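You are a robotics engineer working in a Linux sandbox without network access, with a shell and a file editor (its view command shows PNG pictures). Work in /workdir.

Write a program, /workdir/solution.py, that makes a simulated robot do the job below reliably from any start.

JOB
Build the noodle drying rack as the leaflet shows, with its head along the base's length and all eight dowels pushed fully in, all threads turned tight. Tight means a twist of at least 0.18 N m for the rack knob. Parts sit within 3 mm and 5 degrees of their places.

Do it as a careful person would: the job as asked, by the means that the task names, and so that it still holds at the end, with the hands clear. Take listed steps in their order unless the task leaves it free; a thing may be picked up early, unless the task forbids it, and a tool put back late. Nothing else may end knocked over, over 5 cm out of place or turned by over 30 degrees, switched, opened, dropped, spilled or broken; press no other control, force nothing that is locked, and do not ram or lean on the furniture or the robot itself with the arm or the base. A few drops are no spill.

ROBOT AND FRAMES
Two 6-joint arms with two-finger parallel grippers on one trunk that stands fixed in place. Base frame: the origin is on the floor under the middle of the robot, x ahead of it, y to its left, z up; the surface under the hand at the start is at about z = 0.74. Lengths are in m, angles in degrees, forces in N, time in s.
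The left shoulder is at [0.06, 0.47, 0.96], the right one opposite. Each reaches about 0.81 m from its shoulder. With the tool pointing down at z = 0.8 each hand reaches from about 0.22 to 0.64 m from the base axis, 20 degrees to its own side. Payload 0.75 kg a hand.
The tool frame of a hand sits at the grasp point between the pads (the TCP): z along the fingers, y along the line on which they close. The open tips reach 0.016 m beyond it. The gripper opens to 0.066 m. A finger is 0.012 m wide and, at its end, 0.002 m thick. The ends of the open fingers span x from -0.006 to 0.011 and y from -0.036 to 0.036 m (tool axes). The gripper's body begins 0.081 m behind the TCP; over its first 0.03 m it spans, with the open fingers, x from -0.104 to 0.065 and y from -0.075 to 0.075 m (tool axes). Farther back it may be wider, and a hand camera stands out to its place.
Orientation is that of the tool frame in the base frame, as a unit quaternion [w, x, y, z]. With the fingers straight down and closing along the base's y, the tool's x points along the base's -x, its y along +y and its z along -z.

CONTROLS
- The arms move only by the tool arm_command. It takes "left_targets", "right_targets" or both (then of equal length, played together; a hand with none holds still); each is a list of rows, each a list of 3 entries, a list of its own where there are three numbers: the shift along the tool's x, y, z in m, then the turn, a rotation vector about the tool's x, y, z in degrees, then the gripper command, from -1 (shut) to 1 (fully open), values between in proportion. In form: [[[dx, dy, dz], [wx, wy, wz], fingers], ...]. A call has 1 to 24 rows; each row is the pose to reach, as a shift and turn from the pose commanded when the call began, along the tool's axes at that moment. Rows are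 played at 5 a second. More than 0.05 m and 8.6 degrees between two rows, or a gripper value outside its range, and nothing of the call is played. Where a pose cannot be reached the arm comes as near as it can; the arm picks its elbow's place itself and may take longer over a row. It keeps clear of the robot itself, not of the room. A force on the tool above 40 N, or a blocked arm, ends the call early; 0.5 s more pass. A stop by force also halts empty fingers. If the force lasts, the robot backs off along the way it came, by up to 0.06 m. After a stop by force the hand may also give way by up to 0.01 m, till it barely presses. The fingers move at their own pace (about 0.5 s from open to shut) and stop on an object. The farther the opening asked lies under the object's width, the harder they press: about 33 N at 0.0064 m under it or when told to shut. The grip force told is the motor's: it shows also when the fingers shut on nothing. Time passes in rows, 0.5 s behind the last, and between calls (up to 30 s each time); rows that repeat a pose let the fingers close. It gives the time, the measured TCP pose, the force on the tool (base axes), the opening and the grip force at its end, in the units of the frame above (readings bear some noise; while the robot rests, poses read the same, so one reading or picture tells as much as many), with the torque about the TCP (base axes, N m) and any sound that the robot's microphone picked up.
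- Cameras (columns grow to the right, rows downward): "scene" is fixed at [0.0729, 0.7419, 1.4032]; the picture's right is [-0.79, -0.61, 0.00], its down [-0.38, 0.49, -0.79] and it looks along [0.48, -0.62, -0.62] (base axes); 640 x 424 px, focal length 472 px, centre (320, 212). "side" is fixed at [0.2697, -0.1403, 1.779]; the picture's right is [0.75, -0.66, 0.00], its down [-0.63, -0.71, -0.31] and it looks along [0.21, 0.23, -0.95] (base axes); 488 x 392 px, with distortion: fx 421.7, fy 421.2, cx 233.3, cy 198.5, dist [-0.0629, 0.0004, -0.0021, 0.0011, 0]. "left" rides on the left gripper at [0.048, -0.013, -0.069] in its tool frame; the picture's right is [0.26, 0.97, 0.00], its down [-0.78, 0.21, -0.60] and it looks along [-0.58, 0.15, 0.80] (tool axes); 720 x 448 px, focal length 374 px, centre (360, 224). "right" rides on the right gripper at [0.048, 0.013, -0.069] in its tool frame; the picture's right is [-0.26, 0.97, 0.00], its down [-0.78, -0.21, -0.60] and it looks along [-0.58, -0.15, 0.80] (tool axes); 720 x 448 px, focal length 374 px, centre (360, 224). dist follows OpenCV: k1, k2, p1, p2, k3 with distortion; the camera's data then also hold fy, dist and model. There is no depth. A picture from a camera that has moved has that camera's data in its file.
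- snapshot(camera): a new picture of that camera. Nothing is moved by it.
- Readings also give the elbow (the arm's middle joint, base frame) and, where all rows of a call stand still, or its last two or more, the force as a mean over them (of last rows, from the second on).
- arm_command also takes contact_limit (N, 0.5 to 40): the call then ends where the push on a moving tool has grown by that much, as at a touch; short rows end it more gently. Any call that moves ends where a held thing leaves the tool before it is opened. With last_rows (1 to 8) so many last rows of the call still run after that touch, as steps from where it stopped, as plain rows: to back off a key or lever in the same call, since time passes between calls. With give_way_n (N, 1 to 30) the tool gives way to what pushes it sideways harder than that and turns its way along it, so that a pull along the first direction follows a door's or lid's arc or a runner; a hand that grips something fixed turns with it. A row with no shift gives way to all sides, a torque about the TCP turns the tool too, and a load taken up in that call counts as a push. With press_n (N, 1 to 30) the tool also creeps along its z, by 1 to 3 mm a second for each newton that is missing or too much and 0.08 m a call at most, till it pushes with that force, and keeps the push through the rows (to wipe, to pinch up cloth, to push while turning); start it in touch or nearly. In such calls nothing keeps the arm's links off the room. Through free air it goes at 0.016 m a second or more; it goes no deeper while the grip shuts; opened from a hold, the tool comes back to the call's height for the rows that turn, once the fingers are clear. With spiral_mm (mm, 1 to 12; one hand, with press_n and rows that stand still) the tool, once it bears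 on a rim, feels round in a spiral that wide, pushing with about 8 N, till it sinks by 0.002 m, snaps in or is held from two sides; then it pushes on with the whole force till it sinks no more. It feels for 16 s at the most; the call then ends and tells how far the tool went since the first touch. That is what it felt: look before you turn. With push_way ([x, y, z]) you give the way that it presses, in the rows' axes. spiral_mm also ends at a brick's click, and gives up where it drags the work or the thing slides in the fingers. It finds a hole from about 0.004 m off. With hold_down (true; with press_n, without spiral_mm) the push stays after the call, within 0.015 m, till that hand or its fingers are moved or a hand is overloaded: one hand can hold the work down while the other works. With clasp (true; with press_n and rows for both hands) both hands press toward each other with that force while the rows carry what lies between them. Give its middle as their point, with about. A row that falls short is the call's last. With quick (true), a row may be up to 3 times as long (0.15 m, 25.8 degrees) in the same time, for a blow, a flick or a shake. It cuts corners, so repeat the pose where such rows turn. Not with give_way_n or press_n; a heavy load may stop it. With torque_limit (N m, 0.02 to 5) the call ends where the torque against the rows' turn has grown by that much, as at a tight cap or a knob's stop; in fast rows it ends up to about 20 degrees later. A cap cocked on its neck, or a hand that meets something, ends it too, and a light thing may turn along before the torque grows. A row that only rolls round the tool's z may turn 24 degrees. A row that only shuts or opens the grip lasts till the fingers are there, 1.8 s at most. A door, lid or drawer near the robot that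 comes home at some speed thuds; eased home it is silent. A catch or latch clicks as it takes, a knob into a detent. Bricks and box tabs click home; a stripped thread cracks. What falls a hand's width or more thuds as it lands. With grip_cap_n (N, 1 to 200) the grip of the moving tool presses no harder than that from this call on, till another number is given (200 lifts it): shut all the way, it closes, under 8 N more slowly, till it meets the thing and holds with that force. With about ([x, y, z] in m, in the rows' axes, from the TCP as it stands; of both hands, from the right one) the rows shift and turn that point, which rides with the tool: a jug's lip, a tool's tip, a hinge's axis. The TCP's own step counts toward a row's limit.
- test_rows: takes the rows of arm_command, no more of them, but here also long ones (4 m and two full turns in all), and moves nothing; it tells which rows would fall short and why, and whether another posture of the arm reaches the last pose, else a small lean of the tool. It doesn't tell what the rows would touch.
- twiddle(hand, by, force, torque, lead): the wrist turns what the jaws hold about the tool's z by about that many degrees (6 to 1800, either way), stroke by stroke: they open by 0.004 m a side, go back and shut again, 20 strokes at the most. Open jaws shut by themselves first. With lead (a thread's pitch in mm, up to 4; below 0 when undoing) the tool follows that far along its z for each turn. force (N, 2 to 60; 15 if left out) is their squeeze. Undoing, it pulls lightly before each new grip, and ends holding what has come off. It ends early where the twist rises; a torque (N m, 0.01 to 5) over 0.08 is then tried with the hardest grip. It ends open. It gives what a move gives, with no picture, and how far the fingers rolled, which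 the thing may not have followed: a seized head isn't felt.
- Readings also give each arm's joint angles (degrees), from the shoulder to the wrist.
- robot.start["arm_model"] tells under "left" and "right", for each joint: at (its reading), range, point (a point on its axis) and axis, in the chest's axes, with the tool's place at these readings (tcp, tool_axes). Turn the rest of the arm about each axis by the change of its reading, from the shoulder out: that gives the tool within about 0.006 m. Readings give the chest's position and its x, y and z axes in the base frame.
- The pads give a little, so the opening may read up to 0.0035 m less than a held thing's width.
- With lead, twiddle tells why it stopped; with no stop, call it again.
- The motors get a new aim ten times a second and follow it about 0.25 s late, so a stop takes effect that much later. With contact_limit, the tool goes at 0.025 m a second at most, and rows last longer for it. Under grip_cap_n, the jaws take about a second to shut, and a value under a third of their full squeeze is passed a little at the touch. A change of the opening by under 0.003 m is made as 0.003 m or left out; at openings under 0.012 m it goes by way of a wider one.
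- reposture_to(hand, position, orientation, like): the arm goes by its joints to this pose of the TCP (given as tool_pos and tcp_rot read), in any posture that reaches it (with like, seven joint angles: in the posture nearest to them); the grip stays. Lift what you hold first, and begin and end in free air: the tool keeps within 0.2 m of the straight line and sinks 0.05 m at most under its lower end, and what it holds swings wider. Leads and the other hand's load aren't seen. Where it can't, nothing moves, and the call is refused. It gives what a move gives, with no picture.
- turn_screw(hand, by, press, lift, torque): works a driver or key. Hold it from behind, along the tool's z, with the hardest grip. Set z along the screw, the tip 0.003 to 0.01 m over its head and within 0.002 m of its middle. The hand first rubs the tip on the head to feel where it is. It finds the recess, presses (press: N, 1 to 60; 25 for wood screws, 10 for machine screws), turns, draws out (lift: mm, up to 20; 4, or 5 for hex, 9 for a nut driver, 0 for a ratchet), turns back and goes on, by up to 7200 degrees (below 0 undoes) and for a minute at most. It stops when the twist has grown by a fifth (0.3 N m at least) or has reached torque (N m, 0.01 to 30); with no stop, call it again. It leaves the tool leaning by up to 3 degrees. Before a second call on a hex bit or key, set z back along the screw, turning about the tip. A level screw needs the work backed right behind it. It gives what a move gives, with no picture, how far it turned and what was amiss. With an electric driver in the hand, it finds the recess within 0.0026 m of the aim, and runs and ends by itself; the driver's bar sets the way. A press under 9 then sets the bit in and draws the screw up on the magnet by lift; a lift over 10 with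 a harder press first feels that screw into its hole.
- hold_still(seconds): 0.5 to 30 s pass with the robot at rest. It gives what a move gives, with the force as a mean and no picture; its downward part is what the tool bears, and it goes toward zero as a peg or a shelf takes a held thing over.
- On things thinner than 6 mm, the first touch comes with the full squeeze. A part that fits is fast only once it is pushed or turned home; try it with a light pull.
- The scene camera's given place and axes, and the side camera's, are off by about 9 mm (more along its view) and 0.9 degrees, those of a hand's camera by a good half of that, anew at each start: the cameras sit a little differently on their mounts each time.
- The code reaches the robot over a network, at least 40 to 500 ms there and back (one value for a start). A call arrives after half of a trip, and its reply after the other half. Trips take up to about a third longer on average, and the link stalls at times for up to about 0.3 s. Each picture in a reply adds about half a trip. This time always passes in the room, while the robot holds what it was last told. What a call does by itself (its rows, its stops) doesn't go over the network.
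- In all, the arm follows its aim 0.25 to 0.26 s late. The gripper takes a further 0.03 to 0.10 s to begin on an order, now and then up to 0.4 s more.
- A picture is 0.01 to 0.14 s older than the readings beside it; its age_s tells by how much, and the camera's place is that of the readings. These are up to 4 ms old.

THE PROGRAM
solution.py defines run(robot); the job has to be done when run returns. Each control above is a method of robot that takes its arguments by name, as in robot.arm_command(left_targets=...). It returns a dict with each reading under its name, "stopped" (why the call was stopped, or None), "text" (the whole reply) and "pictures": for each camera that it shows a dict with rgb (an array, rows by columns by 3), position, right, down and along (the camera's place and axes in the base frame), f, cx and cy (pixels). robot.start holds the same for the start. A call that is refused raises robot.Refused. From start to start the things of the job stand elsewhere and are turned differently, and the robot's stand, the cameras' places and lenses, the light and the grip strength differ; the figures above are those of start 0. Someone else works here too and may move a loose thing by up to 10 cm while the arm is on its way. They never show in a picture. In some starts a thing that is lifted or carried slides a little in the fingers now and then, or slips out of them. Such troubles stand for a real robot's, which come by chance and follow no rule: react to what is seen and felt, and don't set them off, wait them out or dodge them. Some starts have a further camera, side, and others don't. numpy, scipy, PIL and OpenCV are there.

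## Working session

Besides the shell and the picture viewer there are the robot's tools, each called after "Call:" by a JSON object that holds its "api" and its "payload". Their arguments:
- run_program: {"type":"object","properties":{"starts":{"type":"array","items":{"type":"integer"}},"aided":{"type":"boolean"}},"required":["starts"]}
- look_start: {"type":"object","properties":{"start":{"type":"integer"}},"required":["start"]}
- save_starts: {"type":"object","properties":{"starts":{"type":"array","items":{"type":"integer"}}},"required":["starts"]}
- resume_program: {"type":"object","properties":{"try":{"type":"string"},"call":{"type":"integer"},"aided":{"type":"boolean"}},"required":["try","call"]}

Start 0 reads:
t: 0.0
left_tool_pos: [0.3844, 0.2922, 1.0896]
left_tcp_rot: [-0.005, 0.001, 1.0, 0.003]
left_contact_force: [0.0, -0.8, 0.2]
left_ft_torque: [-0.02, -0.03, -0.01]
left_finger_gap: 0.066
left_grip_force: 0.0
left_joint angles: [28.7, 2.8, 0.0, 81.0, -0.1, 96.9, 28.6]
left_elbow: [0.125, 0.4341, 1.257]
right_tool_pos: [0.3499, -0.0525, 0.9623]
right_tcp_rot: [-0.004, -0.001, 1.0, -0.006]
right_contact_force: [-0.2, 0.3, 0.9]
right_ft_torque: [-0.05, -0.02, -0.05]
right_finger_gap: 0.066
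right_grip_force: 0.1
right_joint angles: [55.2, 32.6, 0.0, 61.0, 0.1, 87.3, 55.1]
right_elbow: [0.1811, -0.2962, 1.1811]
chest position: [0.0001, 0.0001, 0.9599]
chest axes: [[1.0, 0.0, 0.0], [0.0, 1.0, 0.0], [0.0, 0.0, 1.0]]
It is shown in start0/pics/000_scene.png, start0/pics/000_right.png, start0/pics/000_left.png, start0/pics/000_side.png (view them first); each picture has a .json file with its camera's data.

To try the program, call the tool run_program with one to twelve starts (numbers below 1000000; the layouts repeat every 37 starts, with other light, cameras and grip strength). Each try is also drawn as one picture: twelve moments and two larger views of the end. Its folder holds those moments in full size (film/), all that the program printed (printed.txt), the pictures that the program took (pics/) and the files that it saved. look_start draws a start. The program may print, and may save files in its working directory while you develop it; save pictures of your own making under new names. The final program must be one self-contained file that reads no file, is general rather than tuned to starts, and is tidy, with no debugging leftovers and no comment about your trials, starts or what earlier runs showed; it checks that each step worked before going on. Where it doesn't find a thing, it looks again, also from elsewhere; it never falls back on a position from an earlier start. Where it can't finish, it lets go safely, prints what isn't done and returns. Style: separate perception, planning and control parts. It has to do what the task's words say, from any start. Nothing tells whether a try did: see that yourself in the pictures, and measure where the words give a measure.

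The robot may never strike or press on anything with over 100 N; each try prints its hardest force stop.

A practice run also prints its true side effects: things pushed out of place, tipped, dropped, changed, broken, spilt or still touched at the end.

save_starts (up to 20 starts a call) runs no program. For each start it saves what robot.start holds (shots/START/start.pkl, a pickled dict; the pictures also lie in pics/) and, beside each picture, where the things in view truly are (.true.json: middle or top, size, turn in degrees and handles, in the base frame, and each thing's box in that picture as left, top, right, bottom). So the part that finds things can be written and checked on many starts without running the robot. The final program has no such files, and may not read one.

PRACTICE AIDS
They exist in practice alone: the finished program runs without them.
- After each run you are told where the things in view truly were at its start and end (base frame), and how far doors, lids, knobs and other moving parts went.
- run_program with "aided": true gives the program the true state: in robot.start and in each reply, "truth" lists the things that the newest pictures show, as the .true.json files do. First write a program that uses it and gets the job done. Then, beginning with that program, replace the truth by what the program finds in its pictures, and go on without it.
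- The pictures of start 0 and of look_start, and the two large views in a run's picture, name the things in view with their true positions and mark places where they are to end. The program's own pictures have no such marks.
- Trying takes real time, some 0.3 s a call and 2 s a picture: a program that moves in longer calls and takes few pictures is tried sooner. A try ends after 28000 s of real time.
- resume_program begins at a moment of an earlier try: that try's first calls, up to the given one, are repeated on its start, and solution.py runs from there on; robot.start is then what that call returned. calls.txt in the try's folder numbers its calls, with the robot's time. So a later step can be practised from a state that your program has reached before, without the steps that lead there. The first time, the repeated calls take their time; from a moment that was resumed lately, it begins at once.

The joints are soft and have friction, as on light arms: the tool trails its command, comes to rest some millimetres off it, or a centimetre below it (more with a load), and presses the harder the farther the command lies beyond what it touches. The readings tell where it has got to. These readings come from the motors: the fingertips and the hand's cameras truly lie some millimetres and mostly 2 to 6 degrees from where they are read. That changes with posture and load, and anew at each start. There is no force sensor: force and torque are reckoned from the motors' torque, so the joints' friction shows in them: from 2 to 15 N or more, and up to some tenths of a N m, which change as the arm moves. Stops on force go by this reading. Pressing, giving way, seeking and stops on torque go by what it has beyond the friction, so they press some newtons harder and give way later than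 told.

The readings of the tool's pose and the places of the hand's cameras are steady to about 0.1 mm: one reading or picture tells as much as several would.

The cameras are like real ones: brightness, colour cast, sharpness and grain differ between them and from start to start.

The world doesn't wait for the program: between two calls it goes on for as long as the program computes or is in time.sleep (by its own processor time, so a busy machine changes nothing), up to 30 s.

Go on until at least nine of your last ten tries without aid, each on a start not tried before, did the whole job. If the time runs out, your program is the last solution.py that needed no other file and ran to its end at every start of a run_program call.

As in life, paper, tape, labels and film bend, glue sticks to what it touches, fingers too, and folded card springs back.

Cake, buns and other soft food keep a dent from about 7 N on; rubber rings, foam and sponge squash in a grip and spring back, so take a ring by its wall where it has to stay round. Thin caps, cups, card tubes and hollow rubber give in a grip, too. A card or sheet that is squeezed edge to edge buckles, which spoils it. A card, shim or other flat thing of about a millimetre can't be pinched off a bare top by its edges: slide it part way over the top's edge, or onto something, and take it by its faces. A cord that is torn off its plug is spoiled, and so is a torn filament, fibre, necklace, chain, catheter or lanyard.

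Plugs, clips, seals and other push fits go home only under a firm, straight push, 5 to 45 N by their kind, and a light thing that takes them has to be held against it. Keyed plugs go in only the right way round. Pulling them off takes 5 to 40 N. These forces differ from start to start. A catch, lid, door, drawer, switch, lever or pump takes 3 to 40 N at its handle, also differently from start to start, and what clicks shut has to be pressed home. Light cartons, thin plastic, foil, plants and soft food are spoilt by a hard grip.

```bash
cd /workdir; ls -laR . | head -50; cat start0/pics/*.json; nproc; free -g; python3 -V
```

```text
.:
total 16
drwxr-xr-x  4 agent agent 4096 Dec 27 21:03 .
drwxr-xr-x 22 root  root  4096 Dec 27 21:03 ..
drwxr-xr-x  2 agent agent 4096 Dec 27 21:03 pics
drwxr-xr-x  3 agent agent 4096 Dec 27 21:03 start0

./pics:
total 8
drwxr-xr-x 2 agent agent 4096 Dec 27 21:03 .
drwxr-xr-x 4 agent agent 4096 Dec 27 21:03 ..

./start0:
total 12
drwxr-xr-x 3 agent agent 4096 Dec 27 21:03 .
drwxr-xr-x 4 agent agent 4096 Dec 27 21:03 ..
drwxr-xr-x 2 agent agent 4096 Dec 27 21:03 pics

./start0/pics:
total 1520
drwxr-xr-x 2 agent agent   4096 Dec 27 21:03 .
drwxr-xr-x 3 agent agent   4096 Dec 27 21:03 ..
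-rw-r--r-- 1 agent agent    198 Jan  1  1970 000_left.json
-rw-r--r-- 1 agent agent 406000 Jan  1  1970 000_left.png
-rw-r--r-- 1 agent agent    198 Jan  1  1970 000_right.json
-rw-r--r-- 1 agent agent 427857 Jan  1  1970 000_right.png
-rw-r--r-- 1 agent agent    196 Jan  1  1970 000_scene.json
-rw-r--r-- 1 agent agent 354972 Jan  1  1970 000_scene.png
-rw-r--r-- 1 agent agent    277 Jan  1  1970 000_side.json
-rw-r--r-- 1 agent agent 334470 Jan  1  1970 000_side.png
{"position": [0.3381, 0.2801, 1.1593], "right": [-0.2551, 0.9669, 0.0088], "down": [0.7819, 0.2009, 0.5901], "along": [0.5688, 0.1573, -0.8073], "f": 374.3, "cx": 360.0, "cy": 224.0, "age_s": 0.025}{"position": [0.3039, -0.0399, 1.0318], "right": [0.255, 0.9669, -0.0139], "down": [0.7809, -0.1975, 0.5926], "along": [0.5702, -0.162, -0.8054], "f": 374.3, "cx": 360.0, "cy": 224.0, "age_s": 0.05}{"position": [0.0729, 0.7419, 1.4032], "right": [-0.7904, -0.6126, 0.0], "down": [-0.379, 0.489, -0.7857], "along": [0.4813, -0.621, -0.6186], "f": 471.6, "cx": 320.0, "cy": 212.0, "age_s": 0.027}{"position": [0.2697, -0.1403, 1.779], "right": [0.7493, -0.6623, 0.0], "down": [-0.6297, -0.7124, -0.3098], "along": [0.2052, 0.2322, -0.9508], "f": 421.7, "cx": 233.3, "cy": 198.5, "fy": 421.2, "dist": [-0.0629, 0.0004, -0.0021, 0.0011, 0], "model": "radial", "age_s": 0.054}2
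               total        used        free      shared  buff/cache   available
Mem:               3           0           3           0           0           3
Swap:              0           0           0
Python 3.13.15
```

View /workdir/start0/pics/000_scene.png

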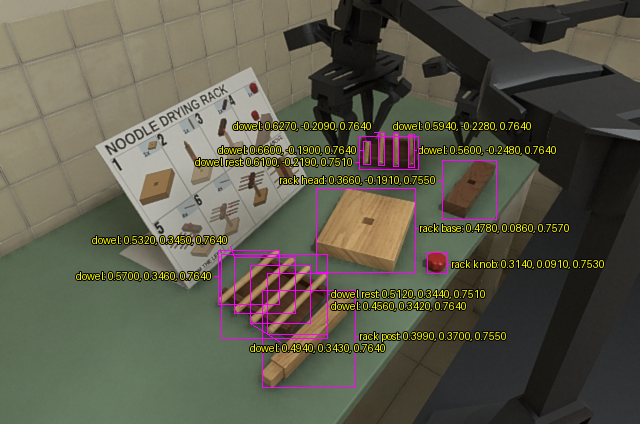

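View /workdir/start0/pics/000_right.png

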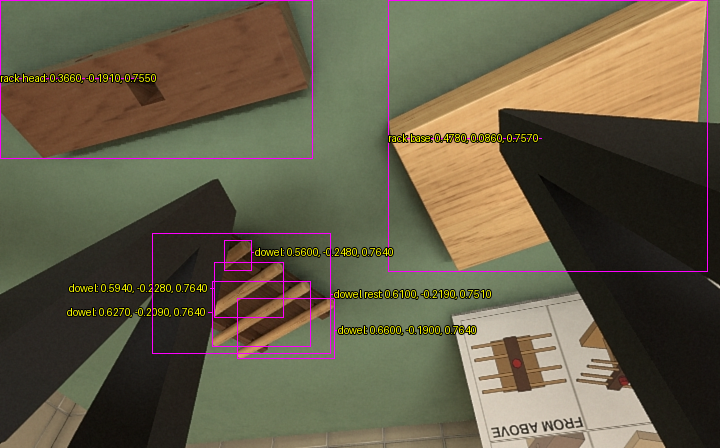

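View /workdir/start0/pics/000_left.png

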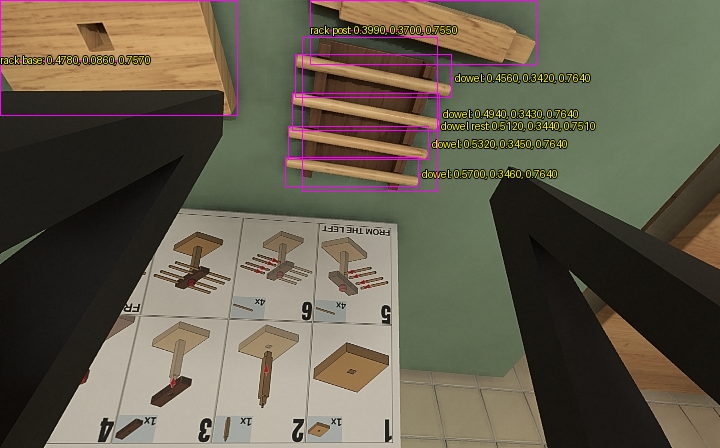

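View /workdir/start0/pics/000_side.png

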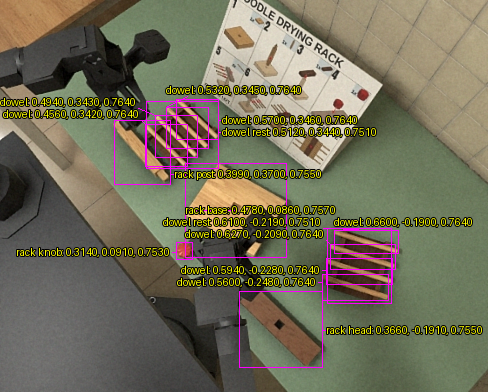

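Call:
{"api": "save_starts", "payload": {"starts": [0,1,2,3,4,5,6,7,8,9,10,11,12,13,14,15,16,17,18,19]}}

```text
shots/0: start.pkl, pics/000_scene.true.json, pics/000_right.true.json, pics/000_left.true.json, pics/000_side.true.json
shots/1: start.pkl, pics/000_scene.true.json, pics/000_right.true.json, pics/000_left.true.json, pics/000_side.true.json
shots/2: start.pkl, pics/000_scene.true.json, pics/000_right.true.json, pics/000_left.true.json, pics/000_side.true.json
shots/3: start.pkl, pics/000_scene.true.json, pics/000_right.true.json, pics/000_left.true.json, pics/000_side.true.json
shots/4: start.pkl, pics/000_scene.true.json, pics/000_right.true.json, pics/000_left.true.json, pics/000_side.true.json
shots/5: start.pkl, pics/000_scene.true.json, pics/000_right.true.json, pics/000_left.true.json, pics/000_side.true.json
shots/6: start.pkl, pics/000_scene.true.json, pics/000_right.true.json, pics/000_left.true.json, pics/000_side.true.json
shots/7: start.pkl, pics/000_scene.true.json, pics/000_right.true.json, pics/000_left.true.json, pics/000_side.true.json
shots/8: start.pkl, pics/000_scene.true.json, pics/000_right.true.json, pics/000_left.true.json, pics/000_side.true.json
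shots/9: start.pkl, pics/000_scene.true.json, pics/000_right.true.json, pics/000_left.true.json, pics/000_side.true.json
shots/10: start.pkl, pics/000_scene.true.json, pics/000_right.true.json, pics/000_left.true.json, pics/000_side.true.json
shots/11: start.pkl, pics/000_scene.true.json, pics/000_right.true.json, pics/000_left.true.json, pics/000_side.true.json
shots/12: start.pkl, pics/000_scene.true.json, pics/000_right.true.json, pics/000_left.true.json, pics/000_side.true.json
shots/13: start.pkl, pics/000_scene.true.json, pics/000_right.true.json, pics/000_left.true.json, pics/000_side.true.json
shots/14: start.pkl, pics/000_scene.true.json, pics/000_right.true.json, pics/000_left.true.json, pics/000_side.true.json
shots/15: start.pkl, pics/000_scene.true.json, pics/000_right.true.json, pics/000_left.true.json, pics/000_side.true.json
shots/16: start.pkl, pics/000_scene.true.json, pics/000_right.true.json, pics/000_left.true.json, pics/000_side.true.json
shots/17: start.pkl, pics/000_scene.true.json, pics/000_right.true.json, pics/000_left.true.json, pics/000_side.true.json
shots/18: start.pkl, pics/000_scene.true.json, pics/000_right.true.json, pics/000_left.true.json, pics/000_side.true.json
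shots/19: start.pkl, pics/000_scene.true.json, pics/000_right.true.json, pics/000_left.true.json, pics/000_side.true.json
```

Call:
{"api": "save_starts", "payload": {"starts": [20,21,22,23,24,25,26,27,28,29,30,31,32,33,34,35,36]}}

```text
shots/20: start.pkl, pics/000_scene.true.json, pics/000_right.true.json, pics/000_left.true.json, pics/000_side.true.json
shots/21: start.pkl, pics/000_scene.true.json, pics/000_right.true.json, pics/000_left.true.json, pics/000_side.true.json
shots/22: start.pkl, pics/000_scene.true.json, pics/000_right.true.json, pics/000_left.true.json, pics/000_side.true.json
shots/23: start.pkl, pics/000_scene.true.json, pics/000_right.true.json, pics/000_left.true.json, pics/000_side.true.json
shots/24: start.pkl, pics/000_scene.true.json, pics/000_right.true.json, pics/000_left.true.json, pics/000_side.true.json
shots/25: start.pkl, pics/000_scene.true.json, pics/000_right.true.json, pics/000_left.true.json, pics/000_side.true.json
shots/26: start.pkl, pics/000_scene.true.json, pics/000_right.true.json, pics/000_left.true.json, pics/000_side.true.json
shots/27: start.pkl, pics/000_scene.true.json, pics/000_right.true.json, pics/000_left.true.json, pics/000_side.true.json
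shots/28: start.pkl, pics/000_scene.true.json, pics/000_right.true.json, pics/000_left.true.json, pics/000_side.true.json
shots/29: start.pkl, pics/000_scene.true.json, pics/000_right.true.json, pics/000_left.true.json, pics/000_side.true.json
shots/30: start.pkl, pics/000_scene.true.json, pics/000_right.true.json, pics/000_left.true.json, pics/000_side.true.json
shots/31: start.pkl, pics/000_scene.true.json, pics/000_right.true.json, pics/000_left.true.json, pics/000_side.true.json
shots/32: start.pkl, pics/000_scene.true.json, pics/000_right.true.json, pics/000_left.true.json, pics/000_side.true.json
shots/33: start.pkl, pics/000_scene.true.json, pics/000_right.true.json, pics/000_left.true.json, pics/000_side.true.json
shots/34: start.pkl, pics/000_scene.true.json, pics/000_right.true.json, pics/000_left.true.json, pics/000_side.true.json
shots/35: start.pkl, pics/000_scene.true.json, pics/000_right.true.json, pics/000_left.true.json, pics/000_side.true.json
shots/36: start.pkl, pics/000_scene.true.json, pics/000_right.true.json, pics/000_left.true.json, pics/000_side.true.json
```

```bash
cd /workdir; ls shots/0 shots/0/pics; cat shots/0/pics/000_scene.true.json; echo; python3 -c "
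import pickle
d=pickle.load(open('shots/0/start.pkl','rb'))
for k,v in d.items():
    if k=='pictures':
        for c,p in v.items(): print(c,{a:(b if a!='rgb' else b.shape) for a,b in p.items()})
    else: print(k,repr(v))
"; pip list 2>/dev/null; which gcc g++ cc clang
```

```text
shots/0:
pics
start.pkl

shots/0/pics:
000_left.json
000_left.png
000_left.true.json
000_right.json
000_right.png
000_right.true.json
000_scene.json
000_scene.png
000_scene.true.json
000_side.json
000_side.png
000_side.true.json
{"time_s": 0.0, "things": [{"name": "rack base", "centre": [0.478, 0.086, 0.757], "size": [0.16, 0.2, 0.034], "yaw": -163.0, "tilt": 0, "foot_top_z": [0.74, 0.774], "box": [316, 188, 415, 272]}, {"name": "rack post", "centre": [0.399, 0.37, 0.755], "size": [0.03, 0.03, 0.234], "yaw": 90.0, "tilt": 90, "foot_top_z": [0.74, 0.77], "box": [262, 290, 355, 387]}, {"name": "rack head", "centre": [0.366, -0.191, 0.755], "size": [0.052, 0.212, 0.03], "yaw": 4.0, "tilt": 0, "foot_top_z": [0.74, 0.77], "box": [442, 160, 496, 219]}, {"name": "dowel", "centre": [0.456, 0.342, 0.764], "size": [0.16, 0.012, 0.012], "yaw": -88.0, "tilt": 9, "foot_top_z": [0.757, 0.771], "box": [267, 273, 327, 334]}, {"name": "dowel", "centre": [0.494, 0.343, 0.764], "size": [0.16, 0.012, 0.012], "yaw": -88.0, "tilt": 9, "foot_top_z": [0.757, 0.771], "box": [250, 265, 310, 323]}, {"name": "dowel", "centre": [0.532, 0.345, 0.764], "size": [0.16, 0.012, 0.012], "yaw": -88.0, "tilt": 9, "foot_top_z": [0.757, 0.771], "box": [234, 257, 295, 313]}, {"name": "dowel", "centre": [0.57, 0.346, 0.764], "size": [0.16, 0.012, 0.012], "yaw": -88.0, "tilt": 9, "foot_top_z": [0.757, 0.771], "box": [218, 250, 279, 304]}, {"name": "dowel", "centre": [0.56, -0.248, 0.764], "size": [0.16, 0.012, 0.012], "yaw": -60.0, "tilt":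 9, "foot_top_z": [0.757, 0.771], "box": [408, 134, 414, 167]}, {"name": "dowel", "centre": [0.594, -0.228, 0.764], "size": [0.16, 0.012, 0.012], "yaw": -60.0, "tilt": 9, "foot_top_z": [0.757, 0.771], "box": [393, 133, 398, 166]}, {"name": "dowel", "centre": [0.627, -0.209, 0.764], "size": [0.16, 0.012, 0.012], "yaw": -60.0, "tilt": 9, "foot_top_z": [0.757, 0.771], "box": [378, 132, 384, 165]}, {"name": "dowel", "centre": [0.66, -0.19, 0.764], "size": [0.16, 0.012, 0.012], "yaw": -60.0, "tilt": 9, "foot_top_z": [0.757, 0.771], "box": [363, 141, 370, 164]}, {"name": "rack knob", "centre": [0.314, 0.091, 0.753], "size": [0.036, 0.036, 0.026], "yaw": 6.0, "tilt": 0, "foot_top_z": [0.74, 0.766], "box": [427, 252, 447, 273]}, {"name": "dowel rest", "centre": [0.512, 0.344, 0.751], "size": [0.12, 0.152, 0.023], "yaw": -88.0, "tilt": 0, "foot_top_z": [0.74, 0.763], "box": [221, 254, 327, 338]}, {"name": "dowel rest", "centre": [0.61, -0.219, 0.751], "size": [0.12, 0.152, 0.023], "yaw": -60.0, "tilt": 0, "foot_top_z": [0.74, 0.763], "box": [359, 136, 418, 169]}]}
stopped None
text 't: 0.0\nleft_tool_pos: [0.3844, 0.2922, 1.0896]\nleft_tcp_rot: [-0.005, 0.001, 1.0, 0.003]\nleft_contact_force: [0.0, -0.8, 0.2]\nleft_ft_torque: [-0.02, -0.03, -0.01]\nleft_finger_gap: 0.066\nleft_grip_force: 0.0\nleft_joint angles: [28.7, 2.8, 0.0, 81.0, -0.1, 96.9, 28.6]\nleft_elbow: [0.125, 0.4341, 1.257]\nright_tool_pos: [0.3499, -0.0525, 0.9623]\nright_tcp_rot: [-0.004, -0.001, 1.0, -0.006]\nright_contact_force: [-0.2, 0.3, 0.9]\nright_ft_torque: [-0.05, -0.02, -0.05]\nright_finger_gap: 0.066\nright_grip_force: 0.1\nright_joint angles: [55.2, 32.6, 0.0, 61.0, 0.1, 87.3, 55.1]\nright_elbow: [0.1811, -0.2962, 1.1811]\nchest position: [0.0001, 0.0001, 0.9599]\nchest axes: [[1.0, 0.0, 0.0], [0.0, 1.0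, 0.0], [0.0, 0.0, 1.0]]'
t 0.0
left_tool_pos [0.3844, 0.2922, 1.0896]
left_tcp_rot [-0.005, 0.001, 1.0, 0.003]
left_contact_force [0.0, -0.8, 0.2]
left_ft_torque [-0.02, -0.03, -0.01]
left_finger_gap 0.066
left_grip_force 0.0
left_joint angles [28.7, 2.8, 0.0, 81.0, -0.1, 96.9, 28.6]
left_elbow [0.125, 0.4341, 1.257]
right_tool_pos [0.3499, -0.0525, 0.9623]
right_tcp_rot [-0.004, -0.001, 1.0, -0.006]
right_contact_force [-0.2, 0.3, 0.9]
right_ft_torque [-0.05, -0.02, -0.05]
right_finger_gap 0.066
right_grip_force 0.1
right_joint angles [55.2, 32.6, 0.0, 61.0, 0.1, 87.3, 55.1]
right_elbow [0.1811, -0.2962, 1.1811]
chest position [0.0001, 0.0001, 0.9599]
chest axes [[1.0, 0.0, 0.0], [0.0, 1.0, 0.0], [0.0, 0.0, 1.0]]
scene {'position': array([0.0729, 0.7419, 1.4032]), 'right': array([-0.7904, -0.6126,  0.    ]), 'down': array([-0.379 ,  0.489 , -0.7857]), 'along': array([ 0.4813, -0.621 , -0.6186]), 'f': 471.6, 'cx': 320.0, 'cy': 212.0, 'age_s': 0.027, 'rgb': (424, 640, 3)}
right {'position': array([ 0.3039, -0.0399,  1.0318]), 'right': array([ 0.255 ,  0.9669, -0.0139]), 'down': array([ 0.7809, -0.1975,  0.5926]), 'along': array([ 0.5702, -0.162 , -0.8054]), 'f': 374.3, 'cx': 360.0, 'cy': 224.0, 'age_s': 0.05, 'rgb': (448, 720, 3)}
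left {'position': array([0.3381, 0.2801, 1.1593]), 'right': array([-0.2551,  0.9669,  0.0088]), 'down': array([0.7819, 0.2009, 0.5901]), 'along': array([ 0.5688,  0.1573, -0.8073]), 'f': 374.3, 'cx': 360.0, 'cy': 224.0, 'age_s': 0.025, 'rgb': (448, 720, 3)}
side {'position': array([ 0.2697, -0.1403,  1.779 ]), 'right': array([ 0.7493, -0.6623,  0.    ]), 'down': array([-0.6297, -0.7124, -0.3098]), 'along': array([ 0.2052,  0.2322, -0.9508]), 'f': 421.7, 'cx': 233.3, 'cy': 198.5, 'fy': 421.2, 'dist': array([-0.0629,  0.0004, -0.0021,  0.0011,  0.    ]), 'model': 'radial', 'age_s': 0.054, 'rgb': (392, 488, 3)}
arm_model {'left': {'at': [28.74, 2.8, 0.0, 80.97, -0.06, 96.95, 28.63], 'range': [[-175.0, 175.0], [-104.0, 70.0], [0.0, 0.0], [2.0, 178.0], [-175.0, 175.0], [-105.0, 126.0], [-175.0, 175.0]], 'point': [[0.06, 0.47, -0.048], [0.06, 0.47, 0.0], [0.06, 0.47, 0.0], [0.125, 0.4343, 0.2967], [0.2993, 0.3387, 0.3184], [0.3865, 0.2909, 0.3293], [0.3854, 0.2917, 0.2245]], 'axis': [[0.0, 0.0, -1.0], [0.4809, 0.8768, 0.0], [0.0, 0.0, 0.0], [0.4809, 0.8768, 0.0], [-0.8716, 0.4781, -0.1084], [0.4808, 0.8768, 0.0011], [0.0105, -0.007, 0.9999]], 'slides': [False, False, False, False, False, False, False], 'tcp': [0.3845, 0.2923, 0.1295], 'tool_axes': [[-1.0, 0.001, 0.0097], [0.0011, 1.0, 0.007], [-0.0097, 0.007, -0.9999]]}, 'right': {'at': [55.22, 32.59, 0.0, 60.97, 0.06, 87.27, 55.11], 'range': [[-175.0, 175.0], [-104.0, 70.0], [0.0, 0.0], [2.0, 178.0], [-175.0, 175.0], [-105.0, 126.0], [-175.0, 175.0]], 'point': [[0.06, -0.47, -0.0481], [0.06, -0.47, 0.0], [0.06, -0.47, 0.0], [0.1808, -0.2961, 0.2207], [0.2946, -0.1321, 0.2082], [0.3516, -0.0501, 0.202], [0.3506, -0.0513, 0.0973]], 'axis': [[0.0, 0.0, 1.0], [-0.8214, 0.5704, 0.0], [0.0, 0.0, 0.0], [-0.8214, 0.5704, 0.0], [0.5693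, 0.8198, -0.0622], [-0.8213, 0.5704, 0.001], [-0.0091, -0.0114, -0.9999]], 'slides': [False, False, False, False, False, False, False], 'tcp': [0.3498, -0.0524, 0.0023], 'tool_axes': [[-1.0, -0.001, 0.0083], [-0.0011, 0.9999, -0.0113], [-0.0083, -0.0114, -0.9999]]}}which: no gcc in (/usr/local/sbin:/usr/local/bin:/usr/sbin:/usr/bin:/sbin:/bin)
which: no g++ in (/usr/local/sbin:/usr/local/bin:/usr/sbin:/usr/bin:/sbin:/bin)
which: no cc in (/usr/local/sbin:/usr/local/bin:/usr/sbin:/usr/bin:/sbin:/bin)
which: no clang in (/usr/local/sbin:/usr/local/bin:/usr/sbin:/usr/bin:/sbin:/bin)
```

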